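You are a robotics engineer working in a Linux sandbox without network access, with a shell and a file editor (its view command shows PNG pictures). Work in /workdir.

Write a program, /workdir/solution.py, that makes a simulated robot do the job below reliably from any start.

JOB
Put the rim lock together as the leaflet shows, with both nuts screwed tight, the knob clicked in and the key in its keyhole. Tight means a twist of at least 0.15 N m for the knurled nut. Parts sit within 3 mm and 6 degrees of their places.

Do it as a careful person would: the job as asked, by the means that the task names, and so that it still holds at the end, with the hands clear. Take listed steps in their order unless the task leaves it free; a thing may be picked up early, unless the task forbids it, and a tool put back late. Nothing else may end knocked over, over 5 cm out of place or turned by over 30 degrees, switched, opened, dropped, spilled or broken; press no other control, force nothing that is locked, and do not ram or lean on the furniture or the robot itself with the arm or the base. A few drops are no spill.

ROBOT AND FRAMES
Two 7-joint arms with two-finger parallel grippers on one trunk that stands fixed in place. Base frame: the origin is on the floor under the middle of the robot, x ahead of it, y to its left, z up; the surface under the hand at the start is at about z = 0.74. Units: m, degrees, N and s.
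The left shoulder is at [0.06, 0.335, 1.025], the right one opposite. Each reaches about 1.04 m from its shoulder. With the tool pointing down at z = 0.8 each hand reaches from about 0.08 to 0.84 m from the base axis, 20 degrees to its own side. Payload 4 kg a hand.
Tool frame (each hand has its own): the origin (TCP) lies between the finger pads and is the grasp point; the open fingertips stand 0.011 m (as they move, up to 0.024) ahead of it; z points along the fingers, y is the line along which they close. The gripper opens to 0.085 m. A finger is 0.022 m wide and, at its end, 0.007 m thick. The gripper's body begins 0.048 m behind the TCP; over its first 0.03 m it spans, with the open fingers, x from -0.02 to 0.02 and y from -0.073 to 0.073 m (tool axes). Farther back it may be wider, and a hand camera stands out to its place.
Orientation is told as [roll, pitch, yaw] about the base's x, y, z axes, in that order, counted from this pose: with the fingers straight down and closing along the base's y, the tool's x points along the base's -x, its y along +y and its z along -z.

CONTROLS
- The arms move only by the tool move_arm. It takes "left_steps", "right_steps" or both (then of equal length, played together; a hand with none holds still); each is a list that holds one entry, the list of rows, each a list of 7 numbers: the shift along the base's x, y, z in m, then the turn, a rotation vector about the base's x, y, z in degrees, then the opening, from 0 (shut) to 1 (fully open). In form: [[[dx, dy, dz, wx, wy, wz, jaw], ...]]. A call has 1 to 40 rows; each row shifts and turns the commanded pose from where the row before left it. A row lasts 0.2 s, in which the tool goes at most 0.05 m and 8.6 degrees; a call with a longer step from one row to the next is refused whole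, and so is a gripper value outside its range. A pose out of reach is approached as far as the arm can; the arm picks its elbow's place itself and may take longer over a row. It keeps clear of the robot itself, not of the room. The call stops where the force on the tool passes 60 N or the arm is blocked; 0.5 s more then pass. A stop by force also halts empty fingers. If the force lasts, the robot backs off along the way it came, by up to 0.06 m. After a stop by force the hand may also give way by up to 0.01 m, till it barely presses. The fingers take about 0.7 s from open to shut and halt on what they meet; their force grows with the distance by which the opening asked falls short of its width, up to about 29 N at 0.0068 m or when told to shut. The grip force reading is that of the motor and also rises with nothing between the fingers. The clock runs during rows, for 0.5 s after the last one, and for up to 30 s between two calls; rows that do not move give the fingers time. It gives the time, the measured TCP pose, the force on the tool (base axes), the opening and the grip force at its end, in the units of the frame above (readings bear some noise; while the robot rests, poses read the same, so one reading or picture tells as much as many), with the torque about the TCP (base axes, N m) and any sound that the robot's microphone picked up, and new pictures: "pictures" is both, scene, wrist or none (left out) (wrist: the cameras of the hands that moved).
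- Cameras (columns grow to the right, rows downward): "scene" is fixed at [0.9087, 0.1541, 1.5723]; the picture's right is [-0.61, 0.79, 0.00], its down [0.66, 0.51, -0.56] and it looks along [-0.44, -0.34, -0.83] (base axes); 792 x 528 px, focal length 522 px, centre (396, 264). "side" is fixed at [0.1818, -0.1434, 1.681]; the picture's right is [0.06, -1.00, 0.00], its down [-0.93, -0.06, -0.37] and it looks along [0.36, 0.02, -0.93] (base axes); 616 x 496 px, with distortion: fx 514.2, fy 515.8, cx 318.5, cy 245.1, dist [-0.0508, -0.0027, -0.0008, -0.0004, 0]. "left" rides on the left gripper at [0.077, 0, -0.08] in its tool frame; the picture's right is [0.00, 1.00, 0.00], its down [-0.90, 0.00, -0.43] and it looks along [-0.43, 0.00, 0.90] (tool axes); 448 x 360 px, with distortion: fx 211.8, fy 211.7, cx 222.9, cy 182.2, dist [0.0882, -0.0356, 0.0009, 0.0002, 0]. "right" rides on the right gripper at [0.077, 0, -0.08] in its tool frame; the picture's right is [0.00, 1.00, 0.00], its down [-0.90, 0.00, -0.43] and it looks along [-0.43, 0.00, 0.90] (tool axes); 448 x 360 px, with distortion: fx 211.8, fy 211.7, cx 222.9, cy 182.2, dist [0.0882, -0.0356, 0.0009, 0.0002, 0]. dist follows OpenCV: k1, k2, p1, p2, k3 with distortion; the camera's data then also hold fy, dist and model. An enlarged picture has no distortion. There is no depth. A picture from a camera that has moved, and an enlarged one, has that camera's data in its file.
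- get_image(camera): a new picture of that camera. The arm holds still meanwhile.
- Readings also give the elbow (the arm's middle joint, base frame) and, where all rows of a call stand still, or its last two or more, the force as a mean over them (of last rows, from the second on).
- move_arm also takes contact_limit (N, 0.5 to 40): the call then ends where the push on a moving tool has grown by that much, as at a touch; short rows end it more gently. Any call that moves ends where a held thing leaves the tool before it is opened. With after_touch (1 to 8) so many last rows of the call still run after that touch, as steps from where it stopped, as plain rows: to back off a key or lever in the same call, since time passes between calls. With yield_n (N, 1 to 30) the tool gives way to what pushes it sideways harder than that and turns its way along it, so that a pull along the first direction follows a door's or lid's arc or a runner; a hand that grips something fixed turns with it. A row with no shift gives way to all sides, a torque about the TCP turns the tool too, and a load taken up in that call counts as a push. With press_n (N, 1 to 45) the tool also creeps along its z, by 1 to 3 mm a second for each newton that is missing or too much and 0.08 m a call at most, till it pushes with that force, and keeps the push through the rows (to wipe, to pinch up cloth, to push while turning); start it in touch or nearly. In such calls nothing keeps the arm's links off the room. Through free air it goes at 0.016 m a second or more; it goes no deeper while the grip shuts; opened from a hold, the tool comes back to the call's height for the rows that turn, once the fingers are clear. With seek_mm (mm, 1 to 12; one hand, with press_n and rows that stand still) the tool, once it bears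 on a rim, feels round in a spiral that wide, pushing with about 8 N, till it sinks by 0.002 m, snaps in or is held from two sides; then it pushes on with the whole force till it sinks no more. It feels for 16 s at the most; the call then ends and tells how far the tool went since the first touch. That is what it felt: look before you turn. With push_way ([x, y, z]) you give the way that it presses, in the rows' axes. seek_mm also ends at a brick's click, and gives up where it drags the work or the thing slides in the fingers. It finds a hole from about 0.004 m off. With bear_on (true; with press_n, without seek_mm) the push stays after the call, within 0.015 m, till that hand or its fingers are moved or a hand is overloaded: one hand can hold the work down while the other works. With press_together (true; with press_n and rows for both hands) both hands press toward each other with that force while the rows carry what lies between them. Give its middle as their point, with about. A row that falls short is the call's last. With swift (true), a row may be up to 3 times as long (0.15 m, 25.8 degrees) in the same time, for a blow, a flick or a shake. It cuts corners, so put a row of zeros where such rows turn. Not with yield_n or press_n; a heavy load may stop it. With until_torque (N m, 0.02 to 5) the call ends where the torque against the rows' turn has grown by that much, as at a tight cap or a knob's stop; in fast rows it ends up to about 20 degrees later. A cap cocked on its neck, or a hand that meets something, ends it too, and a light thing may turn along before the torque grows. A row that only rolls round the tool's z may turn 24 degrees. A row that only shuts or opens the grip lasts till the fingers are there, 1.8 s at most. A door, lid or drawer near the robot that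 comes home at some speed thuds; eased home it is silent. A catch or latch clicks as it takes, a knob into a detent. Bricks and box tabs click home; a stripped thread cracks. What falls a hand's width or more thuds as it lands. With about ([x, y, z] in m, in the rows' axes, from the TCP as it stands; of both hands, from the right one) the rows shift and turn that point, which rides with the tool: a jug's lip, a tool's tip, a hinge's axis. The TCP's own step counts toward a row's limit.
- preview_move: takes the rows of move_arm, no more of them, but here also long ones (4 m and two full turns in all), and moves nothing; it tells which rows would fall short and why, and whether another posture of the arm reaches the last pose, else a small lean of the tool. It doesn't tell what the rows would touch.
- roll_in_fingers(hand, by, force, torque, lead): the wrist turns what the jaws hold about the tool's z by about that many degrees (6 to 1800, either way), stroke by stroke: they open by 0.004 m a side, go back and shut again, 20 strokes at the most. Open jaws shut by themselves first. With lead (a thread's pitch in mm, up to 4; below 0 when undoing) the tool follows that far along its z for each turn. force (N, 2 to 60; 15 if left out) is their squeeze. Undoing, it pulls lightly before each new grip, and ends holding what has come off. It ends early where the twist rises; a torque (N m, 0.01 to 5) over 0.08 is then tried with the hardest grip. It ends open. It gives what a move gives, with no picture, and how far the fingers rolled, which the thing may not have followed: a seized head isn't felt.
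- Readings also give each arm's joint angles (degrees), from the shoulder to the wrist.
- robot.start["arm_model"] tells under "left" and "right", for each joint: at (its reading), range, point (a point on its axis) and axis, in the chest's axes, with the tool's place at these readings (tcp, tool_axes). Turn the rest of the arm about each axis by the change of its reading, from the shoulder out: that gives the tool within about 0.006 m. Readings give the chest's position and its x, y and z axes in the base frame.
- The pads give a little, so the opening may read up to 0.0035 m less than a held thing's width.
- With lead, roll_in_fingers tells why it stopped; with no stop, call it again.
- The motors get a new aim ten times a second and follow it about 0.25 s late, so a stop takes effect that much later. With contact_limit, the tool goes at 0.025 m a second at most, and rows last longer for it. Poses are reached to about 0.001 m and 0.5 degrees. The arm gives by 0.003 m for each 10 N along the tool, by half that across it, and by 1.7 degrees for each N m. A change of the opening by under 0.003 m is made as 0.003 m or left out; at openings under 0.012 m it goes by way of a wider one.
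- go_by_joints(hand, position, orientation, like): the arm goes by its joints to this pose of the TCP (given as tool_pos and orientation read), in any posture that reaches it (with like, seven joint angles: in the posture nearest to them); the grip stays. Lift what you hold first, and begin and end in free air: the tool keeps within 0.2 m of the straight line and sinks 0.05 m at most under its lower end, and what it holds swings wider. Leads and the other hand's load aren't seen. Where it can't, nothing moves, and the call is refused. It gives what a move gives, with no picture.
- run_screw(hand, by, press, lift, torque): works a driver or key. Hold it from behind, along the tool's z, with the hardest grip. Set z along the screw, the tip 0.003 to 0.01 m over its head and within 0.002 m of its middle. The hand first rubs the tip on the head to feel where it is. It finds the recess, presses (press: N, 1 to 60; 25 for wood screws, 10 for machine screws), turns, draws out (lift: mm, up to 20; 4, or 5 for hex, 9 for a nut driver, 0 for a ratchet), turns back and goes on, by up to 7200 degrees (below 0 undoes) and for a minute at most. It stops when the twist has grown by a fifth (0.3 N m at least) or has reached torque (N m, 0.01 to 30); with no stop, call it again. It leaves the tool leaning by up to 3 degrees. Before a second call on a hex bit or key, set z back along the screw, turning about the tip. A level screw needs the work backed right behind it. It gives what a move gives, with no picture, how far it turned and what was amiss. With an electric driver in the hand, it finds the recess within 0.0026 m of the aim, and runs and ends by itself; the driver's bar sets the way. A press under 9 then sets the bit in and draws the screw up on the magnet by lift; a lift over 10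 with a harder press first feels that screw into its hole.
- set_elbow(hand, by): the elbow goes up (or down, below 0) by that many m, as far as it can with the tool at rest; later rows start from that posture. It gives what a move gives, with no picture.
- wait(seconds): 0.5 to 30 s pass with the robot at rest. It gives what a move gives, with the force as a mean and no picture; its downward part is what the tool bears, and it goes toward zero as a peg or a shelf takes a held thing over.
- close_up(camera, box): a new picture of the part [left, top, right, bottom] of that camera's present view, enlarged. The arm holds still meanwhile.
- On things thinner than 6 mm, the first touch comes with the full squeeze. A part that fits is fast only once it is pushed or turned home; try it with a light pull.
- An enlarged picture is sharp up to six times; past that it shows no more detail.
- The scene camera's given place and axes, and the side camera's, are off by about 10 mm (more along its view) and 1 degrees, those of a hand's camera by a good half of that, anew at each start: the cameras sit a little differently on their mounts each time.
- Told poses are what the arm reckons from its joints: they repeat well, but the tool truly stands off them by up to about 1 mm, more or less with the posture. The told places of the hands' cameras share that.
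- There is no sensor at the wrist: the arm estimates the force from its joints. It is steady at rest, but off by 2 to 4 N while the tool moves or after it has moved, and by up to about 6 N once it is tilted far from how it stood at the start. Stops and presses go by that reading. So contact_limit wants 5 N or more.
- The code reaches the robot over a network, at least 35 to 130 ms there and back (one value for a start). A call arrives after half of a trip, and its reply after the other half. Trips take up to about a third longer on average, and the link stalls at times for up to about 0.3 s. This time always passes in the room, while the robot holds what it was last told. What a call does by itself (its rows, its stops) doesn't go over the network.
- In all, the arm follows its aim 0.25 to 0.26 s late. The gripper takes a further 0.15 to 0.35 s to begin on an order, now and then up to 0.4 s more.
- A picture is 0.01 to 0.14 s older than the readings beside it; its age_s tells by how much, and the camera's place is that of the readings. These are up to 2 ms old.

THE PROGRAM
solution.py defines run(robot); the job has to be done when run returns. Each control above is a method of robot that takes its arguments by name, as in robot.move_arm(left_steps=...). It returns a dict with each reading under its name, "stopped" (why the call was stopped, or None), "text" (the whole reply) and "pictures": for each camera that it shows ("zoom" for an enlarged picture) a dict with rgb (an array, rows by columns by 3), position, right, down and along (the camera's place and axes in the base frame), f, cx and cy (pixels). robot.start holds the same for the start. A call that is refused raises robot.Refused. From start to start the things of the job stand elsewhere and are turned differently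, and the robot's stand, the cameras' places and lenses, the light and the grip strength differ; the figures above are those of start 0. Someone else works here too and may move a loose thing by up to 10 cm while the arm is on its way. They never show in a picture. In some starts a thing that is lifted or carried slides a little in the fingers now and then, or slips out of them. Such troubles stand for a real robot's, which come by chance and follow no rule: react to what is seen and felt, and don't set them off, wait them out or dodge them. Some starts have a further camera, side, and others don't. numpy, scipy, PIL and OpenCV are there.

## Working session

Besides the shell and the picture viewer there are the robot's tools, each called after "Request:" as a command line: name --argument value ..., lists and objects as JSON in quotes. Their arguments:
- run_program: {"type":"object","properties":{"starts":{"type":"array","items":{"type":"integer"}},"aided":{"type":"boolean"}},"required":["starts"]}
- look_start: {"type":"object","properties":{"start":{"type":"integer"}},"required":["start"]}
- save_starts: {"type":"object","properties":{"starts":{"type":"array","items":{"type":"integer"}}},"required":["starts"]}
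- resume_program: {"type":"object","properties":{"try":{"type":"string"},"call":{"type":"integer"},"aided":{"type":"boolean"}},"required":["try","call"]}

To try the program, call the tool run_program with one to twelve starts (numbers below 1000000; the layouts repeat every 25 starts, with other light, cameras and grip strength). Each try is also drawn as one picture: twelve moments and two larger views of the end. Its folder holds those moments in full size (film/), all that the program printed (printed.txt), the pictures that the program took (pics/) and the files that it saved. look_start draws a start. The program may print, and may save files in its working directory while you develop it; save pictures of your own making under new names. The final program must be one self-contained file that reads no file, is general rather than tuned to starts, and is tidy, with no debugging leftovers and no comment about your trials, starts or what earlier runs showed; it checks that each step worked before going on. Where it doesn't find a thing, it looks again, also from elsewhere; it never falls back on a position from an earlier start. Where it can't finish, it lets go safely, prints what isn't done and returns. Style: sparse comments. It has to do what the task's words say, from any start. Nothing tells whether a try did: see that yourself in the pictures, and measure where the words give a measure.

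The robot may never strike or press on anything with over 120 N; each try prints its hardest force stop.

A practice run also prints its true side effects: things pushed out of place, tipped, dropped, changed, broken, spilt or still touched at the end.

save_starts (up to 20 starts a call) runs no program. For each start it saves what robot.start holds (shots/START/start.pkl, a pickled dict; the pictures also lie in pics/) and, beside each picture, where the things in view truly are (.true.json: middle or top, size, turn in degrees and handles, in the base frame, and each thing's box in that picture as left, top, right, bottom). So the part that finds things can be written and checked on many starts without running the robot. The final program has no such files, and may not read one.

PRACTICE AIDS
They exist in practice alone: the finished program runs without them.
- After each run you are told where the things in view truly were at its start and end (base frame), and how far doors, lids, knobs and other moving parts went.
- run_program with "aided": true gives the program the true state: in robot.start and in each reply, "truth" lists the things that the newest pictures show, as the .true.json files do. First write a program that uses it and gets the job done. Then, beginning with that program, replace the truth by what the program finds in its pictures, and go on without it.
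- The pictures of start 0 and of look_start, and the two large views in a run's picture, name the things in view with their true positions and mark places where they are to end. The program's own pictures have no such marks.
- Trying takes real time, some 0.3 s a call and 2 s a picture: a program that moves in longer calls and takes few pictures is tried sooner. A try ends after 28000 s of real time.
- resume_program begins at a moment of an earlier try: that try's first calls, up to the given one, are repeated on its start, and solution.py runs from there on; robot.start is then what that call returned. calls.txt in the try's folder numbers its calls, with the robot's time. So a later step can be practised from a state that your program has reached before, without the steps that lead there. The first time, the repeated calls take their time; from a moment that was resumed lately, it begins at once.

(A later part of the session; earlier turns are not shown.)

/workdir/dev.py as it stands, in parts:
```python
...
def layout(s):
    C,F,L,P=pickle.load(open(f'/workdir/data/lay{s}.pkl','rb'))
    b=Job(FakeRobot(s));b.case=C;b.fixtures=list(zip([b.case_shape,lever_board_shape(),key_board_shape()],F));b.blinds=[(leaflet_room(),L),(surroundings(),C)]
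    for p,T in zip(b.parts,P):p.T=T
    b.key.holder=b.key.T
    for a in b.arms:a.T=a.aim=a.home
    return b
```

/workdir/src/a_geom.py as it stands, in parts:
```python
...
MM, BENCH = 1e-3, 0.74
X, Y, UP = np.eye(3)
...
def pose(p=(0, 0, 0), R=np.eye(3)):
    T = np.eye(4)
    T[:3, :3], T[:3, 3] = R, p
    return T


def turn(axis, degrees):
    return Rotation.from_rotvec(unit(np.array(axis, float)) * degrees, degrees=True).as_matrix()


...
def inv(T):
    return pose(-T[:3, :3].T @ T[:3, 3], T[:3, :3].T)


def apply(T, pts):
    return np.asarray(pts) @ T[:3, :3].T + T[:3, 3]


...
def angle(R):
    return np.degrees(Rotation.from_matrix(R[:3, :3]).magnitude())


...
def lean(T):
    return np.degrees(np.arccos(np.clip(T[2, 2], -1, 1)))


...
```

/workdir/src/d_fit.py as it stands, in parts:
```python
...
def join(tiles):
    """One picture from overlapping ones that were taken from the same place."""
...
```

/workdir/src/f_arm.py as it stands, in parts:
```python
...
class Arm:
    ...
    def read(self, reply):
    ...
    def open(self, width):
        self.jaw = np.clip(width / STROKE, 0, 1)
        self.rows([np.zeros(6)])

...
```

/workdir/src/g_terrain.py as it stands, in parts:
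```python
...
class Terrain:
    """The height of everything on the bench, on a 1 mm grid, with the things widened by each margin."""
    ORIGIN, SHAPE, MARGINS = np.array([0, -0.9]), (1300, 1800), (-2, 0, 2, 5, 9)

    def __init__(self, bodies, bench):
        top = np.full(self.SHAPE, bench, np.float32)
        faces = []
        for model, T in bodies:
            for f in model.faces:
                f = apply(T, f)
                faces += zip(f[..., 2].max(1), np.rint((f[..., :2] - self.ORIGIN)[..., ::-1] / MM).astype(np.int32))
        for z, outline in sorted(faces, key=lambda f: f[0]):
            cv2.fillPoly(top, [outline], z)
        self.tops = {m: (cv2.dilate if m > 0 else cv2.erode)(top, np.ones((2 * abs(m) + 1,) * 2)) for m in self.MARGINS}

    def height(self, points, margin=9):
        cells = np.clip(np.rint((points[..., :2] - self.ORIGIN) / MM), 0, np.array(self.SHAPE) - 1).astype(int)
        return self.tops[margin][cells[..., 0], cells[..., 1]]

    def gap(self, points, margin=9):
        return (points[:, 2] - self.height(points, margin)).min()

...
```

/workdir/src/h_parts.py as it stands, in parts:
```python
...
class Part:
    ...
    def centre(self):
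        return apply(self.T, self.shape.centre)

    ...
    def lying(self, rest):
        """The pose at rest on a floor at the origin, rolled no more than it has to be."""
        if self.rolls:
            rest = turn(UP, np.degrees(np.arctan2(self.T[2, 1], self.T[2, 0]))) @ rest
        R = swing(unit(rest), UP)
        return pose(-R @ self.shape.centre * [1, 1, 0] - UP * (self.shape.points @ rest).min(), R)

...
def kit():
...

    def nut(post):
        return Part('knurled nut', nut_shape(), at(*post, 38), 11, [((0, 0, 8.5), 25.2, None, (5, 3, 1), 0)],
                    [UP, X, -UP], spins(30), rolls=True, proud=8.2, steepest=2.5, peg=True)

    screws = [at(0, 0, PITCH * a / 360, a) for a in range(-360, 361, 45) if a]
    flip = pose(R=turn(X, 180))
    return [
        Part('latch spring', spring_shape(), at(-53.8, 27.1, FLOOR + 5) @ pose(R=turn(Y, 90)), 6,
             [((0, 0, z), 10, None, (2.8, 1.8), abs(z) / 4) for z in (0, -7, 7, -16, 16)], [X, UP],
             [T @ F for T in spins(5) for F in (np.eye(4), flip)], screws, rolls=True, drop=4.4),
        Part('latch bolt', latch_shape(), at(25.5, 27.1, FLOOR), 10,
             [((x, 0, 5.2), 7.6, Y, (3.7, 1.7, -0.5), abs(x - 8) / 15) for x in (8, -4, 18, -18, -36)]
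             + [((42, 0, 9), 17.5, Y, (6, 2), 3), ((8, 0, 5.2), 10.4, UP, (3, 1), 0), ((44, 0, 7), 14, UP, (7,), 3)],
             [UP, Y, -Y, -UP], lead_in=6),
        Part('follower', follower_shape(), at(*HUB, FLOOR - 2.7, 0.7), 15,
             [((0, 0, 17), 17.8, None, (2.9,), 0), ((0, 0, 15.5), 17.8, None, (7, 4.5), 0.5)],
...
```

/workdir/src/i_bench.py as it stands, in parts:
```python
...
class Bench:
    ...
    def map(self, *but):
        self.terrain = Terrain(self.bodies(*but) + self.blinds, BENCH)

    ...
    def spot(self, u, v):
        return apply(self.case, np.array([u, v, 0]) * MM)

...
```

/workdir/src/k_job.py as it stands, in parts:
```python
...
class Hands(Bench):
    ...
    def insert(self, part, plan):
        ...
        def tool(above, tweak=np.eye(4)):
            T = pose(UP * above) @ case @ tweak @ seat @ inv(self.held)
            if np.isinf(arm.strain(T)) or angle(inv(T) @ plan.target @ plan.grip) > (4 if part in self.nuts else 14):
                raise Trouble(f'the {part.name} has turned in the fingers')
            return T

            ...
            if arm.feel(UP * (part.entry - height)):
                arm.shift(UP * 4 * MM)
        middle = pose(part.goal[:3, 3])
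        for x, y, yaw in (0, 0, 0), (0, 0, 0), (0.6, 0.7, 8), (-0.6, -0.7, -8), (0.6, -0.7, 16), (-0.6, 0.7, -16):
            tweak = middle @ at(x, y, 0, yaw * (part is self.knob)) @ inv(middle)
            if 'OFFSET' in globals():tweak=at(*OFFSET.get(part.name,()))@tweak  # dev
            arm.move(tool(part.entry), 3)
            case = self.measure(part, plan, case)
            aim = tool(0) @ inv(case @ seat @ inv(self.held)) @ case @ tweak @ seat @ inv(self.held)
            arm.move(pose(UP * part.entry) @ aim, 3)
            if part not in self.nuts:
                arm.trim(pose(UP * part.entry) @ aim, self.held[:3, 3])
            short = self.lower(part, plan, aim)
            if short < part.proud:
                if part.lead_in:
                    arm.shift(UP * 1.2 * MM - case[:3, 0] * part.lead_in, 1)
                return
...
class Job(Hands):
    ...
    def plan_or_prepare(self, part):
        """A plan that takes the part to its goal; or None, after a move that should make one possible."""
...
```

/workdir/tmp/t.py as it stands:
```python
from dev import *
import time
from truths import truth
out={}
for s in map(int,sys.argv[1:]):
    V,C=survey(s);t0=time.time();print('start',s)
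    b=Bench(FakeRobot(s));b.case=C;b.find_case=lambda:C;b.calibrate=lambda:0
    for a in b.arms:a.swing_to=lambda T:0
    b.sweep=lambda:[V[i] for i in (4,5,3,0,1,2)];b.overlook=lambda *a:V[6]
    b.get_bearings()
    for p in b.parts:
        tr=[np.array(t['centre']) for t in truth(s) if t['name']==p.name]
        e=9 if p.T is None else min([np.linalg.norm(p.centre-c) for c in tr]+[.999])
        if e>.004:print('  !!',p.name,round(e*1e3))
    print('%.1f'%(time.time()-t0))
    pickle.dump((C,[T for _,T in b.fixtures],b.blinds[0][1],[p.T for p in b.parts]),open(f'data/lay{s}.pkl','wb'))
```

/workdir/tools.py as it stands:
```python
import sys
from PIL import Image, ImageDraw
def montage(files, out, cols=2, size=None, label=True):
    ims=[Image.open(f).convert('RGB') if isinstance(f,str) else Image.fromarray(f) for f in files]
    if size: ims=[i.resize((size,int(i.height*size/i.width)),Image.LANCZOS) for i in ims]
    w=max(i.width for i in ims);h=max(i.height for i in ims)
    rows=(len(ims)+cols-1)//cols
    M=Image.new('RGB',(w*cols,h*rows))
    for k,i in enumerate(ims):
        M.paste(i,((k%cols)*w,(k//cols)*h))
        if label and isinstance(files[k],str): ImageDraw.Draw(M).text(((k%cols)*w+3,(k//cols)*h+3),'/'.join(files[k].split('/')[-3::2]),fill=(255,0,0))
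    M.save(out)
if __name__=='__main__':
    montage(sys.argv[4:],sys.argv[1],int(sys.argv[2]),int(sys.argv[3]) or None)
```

```bash
cd /workdir && export OMP_NUM_THREADS=1 OPENBLAS_NUM_THREADS=1 && python3 - <<'E'
def sub(f,a,b):
    s=open(f).read();assert s.count(a)==1,(f,a,s.count(a));open(f,'w').write(s.replace(a,b))
f='/workdir/src/k_job.py'
sub(f,"angle(inv(T) @ plan.target @ plan.grip) > (4 if part in self.nuts else 14)","angle(plan.grip @ self.held) > (4 if part in self.nuts else 14)")
sub(f,"aim = tool(0) @ inv(case @ seat @ inv(self.held)) @ case @ tweak @ seat @ inv(self.held)","aim = tool(0, tweak)")
E
cat > tmp/mc.py <<'E'
from dev import *
import time
LOGS=[]
def LOG(*a):LOGS.append(' '.join(map(str,a)))
import dev;dev.LOG=LOG
def scatter(seed):
    r=np.random.default_rng(seed);b=layout(seed%12);C0=b.case
    x,y=[(0.557,-.14),(0.557,-.09),(.557,.01),(.557,.06),(.607,-.14),(.607,.01),(.657,.01),(.657,-.09),(.707,-.14),(.657,.06),(.607,-.04)][r.integers(11)]
    D=pose([x,y,BENCH],turn(UP,-90))@inv(C0)
    b.case=D@C0;b.fixtures=[(m,D@T) for m,T in b.fixtures];b.blinds=[(m,D@T) for m,T in b.blinds]
    for p in b.parts:
        keep='lever' in p.name or 'key' in p.name
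        p.holder=p.T=D@p.T if keep else None
    for p in sorted(b.parts,key=lambda p:-p.shape.radius):
        if p.T is not None:continue
        b.map()
        while 1:
            u,v=r.uniform(-265,265),r.uniform(-235,145)
            if p is b.cover and v>-100:continue
            p.T=pose(R=turn(UP,r.uniform(0,360)));P=pose(b.spot(u,v),turn(UP,r.uniform(0,360)))@p.lying(p.rests[0]);p.T=P
            if np.hypot(*p.centre[:2])>.85:continue
            h=b.terrain.height(p.points,2)
            if b.terrain.gap(p.points,2)>-2e-4:break
            if np.ptp(h)<1e-3 and h.max()<BENCH+.016:p.T=pose(UP*(h.max()-BENCH))@P;break
    return b
def trial(b,show=True,only=None):
    out=[];b.locate=lambda p:0
    def transfer(p,plan,final):
        out.append('%s%s:%s %.1f w%.0f+%.0f t%d/%d s%d'%('' if final else '~',p.name,plan.arm.side[0],plan.cost,plan.width,plan.opening-plan.width,180-lean(p.T@plan.approach),180-lean(plan.target@plan.grip),angle(inv(plan.grip)@plan.approach)) if plan.cost>7 or not final else '')
        p.T=plan.target
        if not final and max(p.rests@p.T[2,:3])<.97 and not p.rolls and p is not b.key:p.T=pose(p.centre*[1,1,0]+UP*BENCH)@p.lying(UP)
    b.transfer=transfer
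    for p in b.parts:
        for k in range(6):
            try:plan=b.plan_or_prepare(p)
            except Trouble as e:out.append('FAIL %s %s base %s'%(e,apply(inv(b.case),p.centre)*1e3,p.centre));plan=0;break
            if plan:transfer(p,plan,True);break
        if plan is None:out.append('FAIL loop '+p.name)
        p.T=b.case@p.goal;p.placed=True
    return [o for o in out if o]
if __name__=='__main__':
  for seed in range(int(sys.argv[1]),int(sys.argv[2])):
    t=time.time();b=scatter(seed);print(seed,' | '.join(trial(b)),'%.0fs'%(time.time()-t),flush=True)
E
(timeout 560 ./py tmp/mc.py 0 40 > tmp/o1 2>&1 &) ; timeout 560 ./py tmp/mc.py 40 80 > tmp/o2 2>&1; sleep 5; cat tmp/o1 tmp/o2 | sed 's/knurled //g; s/latch spring/spring/g; s/door //g' | cut -c1-260
```

```text
0 ~latch bolt:r 4.9 w8+9 t35/36 s0 4s
1 ~knob:l 0.9 w44+9 t4/4 s0 5s
2  3s
3 ~nut:l 2.0 w25+9 t17/18 s0 | ~nut:l 1.5 w25+9 t17/17 s0 | ~knob:r 2.8 w44+9 t27/27 s0 4s
4  3s
5 ~nut:r 2.8 w25+6 t9/8 s0 4s
6  3s
7  4s
8 ~knob:r 1.9 w44+9 t18/18 s0 4s
9  3s
10 ~dead bolt:l 5.2 w20+16 t27/27 s19 3s
11 ~knob:l 2.1 w44+9 t9/9 s0 4s
12 ~dead bolt:l 2.0 w22+9 t9/9 s0 4s
13  4s
14 ~knob:r 3.9 w44+4 t0/0 s0 4s
15  3s
16 ~nut:r 0.5 w25+9 t0/0 s0 | ~knob:r 0.7 w44+9 t9/9 s0 5s
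17 ~nut:r 2.5 w25+6 t8/8 s0 4s
18 ~dead bolt:r 4.7 w22+9 t17/17 s0 4s
19 ~nut:r 2.4 w25+9 t0/0 s0 | ~nut:r 1.1 w25+9 t8/8 s0 | ~knob:r 6.2 w44+9 t18/18 s0 5s
20 ~dead bolt:l 13.7 w20+23 t44/44 s39 5s
21  3s
22 ~follower:r 0.5 w18+9 t0/0 s0 | ~latch bolt:r 7.5 w8+59 t18/18 s39 | ~knob:l 8.7 w44+9 t18/18 s39 6s
23  3s
24 ~dead bolt:r 4.2 w22+9 t8/8 s0 4s
25  3s
26 ~knob:l 3.9 w44+4 t0/0 s0 4s
27 spring:r 7.9 w10+6 t36/35 s0 6s
28  3s
29  3s
30 ~spring:l 7.4 w10+32 t18/18 s39 8s
31 ~nut:r 2.5 w25+9 t8/8 s0 | ~nut:l 0.8 w25+9 t8/8 s0 4s
32 ~nut:r 0.9 w25+9 t8/9 s0 4s
33 ~dead bolt:l 3.8 w20+22 t9/8 s19 4s
34 ~dead bolt:l 1.8 w22+9 t0/0 s0 2s
35  2s
40  4s
41 ~dead bolt:r 11.9 w20+14 t27/27 s39 4s
42  3s
43 ~follower:l 0.7 w18+9 t8/8 s0 4s
44 ~dead bolt:l 8.1 w20+33 t0/0 s39 | ~nut:l 0.7 w25+9 t8/8 s0 4s
45  4s
46 ~nut:r 0.9 w25+9 t8/9 s0 3s
47 ~spring:l 22.2 w10+4 t54/54 s19 16s
48  4s
49  3s
50 ~follower:r 0.5 w18+9 t8/8 s0 4s
51  3s
52 ~nut:l 0.7 w25+9 t8/8 s0 4s
53 ~knob:r 1.4 w44+9 t10/10 s0 5s
54  4s
55 ~knob:r 2.5 w44+9 t10/10 s0 4s
56 ~latch bolt:l 0.6 w8+9 t0/0 s0 | ~knob:r 0.4 w44+9 t0/0 s0 5s
57  4s
58  3s
59 ~nut:l 0.5 w25+9 t8/8 s0 4s
60 ~knob:r 1.6 w44+9 t9/9 s0 4s
61  4s
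62  3s
63 ~spring:l 6.5 w10+25 t27/27 s39 | ~knob:l 2.3 w44+9 t27/27 s0 9s
64  3s
65  3s
66  3s
67  3s
68  4s
69 ~spring:r 11.4 w10+4 t18/18 s19 16s
70 ~nut:r 0.9 w25+9 t8/8 s0 2s
71  2s
```

```bash
cd /workdir && export OMP_NUM_THREADS=1 OPENBLAS_NUM_THREADS=1 && pkill -f mc.py; tail -3 tmp/o1 | cut -c1-200; cat > tmp/t3.py <<'E'
import faulthandler;faulthandler.dump_traceback_later(40,exit=True)
exec(open('tmp/mc.py').read().replace("__name__=='__main__'","0"))
b=scatter(72);print('ok')
for p in b.parts:print(p.name,apply(inv(b.case),p.centre)*1e3,p.centre)
print(trial(b))
E
./py tmp/t3.py
```

```text
33 ~dead bolt:l 3.8 w20+22 t9/8 s19 4s
34 ~dead bolt:l 1.8 w22+9 t0/0 s0 2s
35  2s
ok
latch spring [196.901 141.863   4.859] [ 0.749 -0.237  0.745]
latch bolt [245.439 -85.688   7.   ] [ 0.521 -0.285  0.747]
follower [-202.387   82.72    10.15 ] [0.69  0.162 0.75 ]
dead bolt [  25.207 -100.908    7.   ] [ 0.506 -0.065  0.747]
brass lever [-190.342  -37.977   19.524] [0.569 0.15  0.76 ]
blued lever [-190.329   -0.073   19.552] [0.607 0.15  0.76 ]
lock cover [  30.369 -212.139    7.   ] [ 0.395 -0.07   0.747]
knurled nut [  70.444 -194.982    8.45 ] [ 0.412 -0.11   0.748]
knurled nut [-166.543 -114.943    6.45 ] [0.492 0.127 0.746]
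door knob [ 162.485 -181.836   14.987] [ 0.425 -0.202  0.755]
door key [193.636  26.518  43.195] [ 0.634 -0.234  0.783]
[]
```

```bash
cd /workdir && export OMP_NUM_THREADS=1 OPENBLAS_NUM_THREADS=1 && python3 - <<'E'
def sub(f,a,b):
    s=open(f).read();assert s.count(a)==1,(f,a,s.count(a));open(f,'w').write(s.replace(a,b))
f='/workdir/src/g_terrain.py'
sub(f,'''    """The height of everything on the bench, on a 1 mm grid, with the things widened by each margin."""
    ORIGIN, SHAPE, MARGINS = np.array([0, -0.9]), (1300, 1800), (-2, 0, 2, 5, 9)''','''    """The height of everything on the bench, on a 1 mm grid; a margin widens the things by so many mm."""
    ORIGIN, SHAPE = np.array([0, -0.9]), (1300, 1800)''')
sub(f,'''        self.tops = {m: (cv2.dilate if m > 0 else cv2.erode)(top, np.ones((2 * abs(m) + 1,) * 2)) for m in self.MARGINS}
''','''        self.tops = {0: top}
''')
sub(f,'''    def height(self, points, margin=9):
''','''    def height(self, points, margin=9):
        if margin not in self.tops:
            grow = cv2.dilate if margin > 0 else cv2.erode
            self.tops[margin] = grow(self.tops[0], np.ones((2 * abs(margin) + 1,) * 2))
''')
sub('/workdir/tmp/mc.py',"t=time.time();b=scatter","import gc;gc.collect();t=time.time();b=scatter")
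E
./build devhook.py; python3 -m pyflakes solution.py 2>&1 | head; ./py tmp/t.py 5 9 | cut -c1-120 | grep -v "board\|check"
```

```text
1812 solution.py
python3.13: No module named pyflakes
start 5
leaflet 0.65 [-96.    136.914   3.865] 3.8409542878369782
       0 0 [0.83 0.34 0.33 0.15] 0.83
 found lock cover 0.83 [-208.852 -152.64     7.165] up [-0.005 -0.007  1.   ]
       0 0 [0.69 0.2  0.2  0.24] 0.69
 found latch bolt 0.69 [ 262.913 -179.045    7.027] up [-0.016 -0.014  1.   ]
       0 0 [0.66 0.32 0.39 0.45] 0.66
 found dead bolt 0.66 [ 116.31  -177.795    5.022] up [ 0.003 -0.014  1.   ]
       0 0 [0.09 0.09 0.09 0.11] 0.12
       0 1 [0.63 0.07 0.1  0.06] 0.63
 found door knob 0.55 [-20.161 -55.845  46.71 ] up [0.002 0.007 1.   ]
       0 0 [0.67 0.69 0.14 0.11] 0.69
 found knurled nut 0.69 [-132.52    55.837   13.041] up [-0.015  0.016  1.   ]
       0 0 [0.67 0.14 0.11 0.14] 0.67
 found knurled nut 0.67 [ 107.507 -100.121    5.429] up [ 0.002 -0.011  1.   ]
       0 0 [0.15 0.25 0.54 0.14] 0.6
 found latch spring 0.6 [122.008 -34.746  12.307] up [-1.    -0.02  -0.021]
       0 0 [0.22 0.16 0.24 0.13] 0.31
       0 1 [0.41 0.55 0.22 0.17] 0.59
 found follower 0.51 [-61.323  84.829   7.781] up [-0.96   0.278  0.035]
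41.9
start 9
leaflet 0.61 [ -1.701 202.056   2.164] 6.1549004570268036
       0 0 [0.8  0.39 0.18 0.15] 0.8
 found lock cover 0.8 [-156.008 -153.162    7.741] up [-0.001 -0.002  1.   ]
       0 0 [0.72 0.23 0.34 0.06] 0.72
 found latch bolt 0.72 [ 182.855 -140.881    7.942] up [-0.003  0.015  1.   ]
       0 0 [0.73 0.33 0.31 0.33] 0.73
 found dead bolt 0.73 [  46.772 -176.613    6.881] up [0.013 0.035 0.999]
       0 0 [0.57 0.05 0.07 0.06] 0.57
 found door knob 0.57 [  4.465 -81.776  15.459] up [0.944 0.05  0.327]
       0 0 [0.68 0.42 0.17 0.1 ] 0.68
 found knurled nut 0.68 [138.303 115.41    5.783] up [-0.015 -0.033  0.999]
       0 0 [0.42 0.17 0.1  0.15] 0.64
 found knurled nut 0.64 [75.737 67.032  6.819] up [-0.331 -0.077  0.94 ]
       0 0 [0.54 0.18 0.27 0.14] 0.57
 found latch spring 0.57 [-262.097  -97.756    6.022] up [-0.729  0.684  0.007]
       0 0 [0.72 0.48 0.62 0.44] 0.72
 found follower 0.72 [-252.034  -30.185   10.262] up [-0.002  0.001  1.   ]
37.5
```

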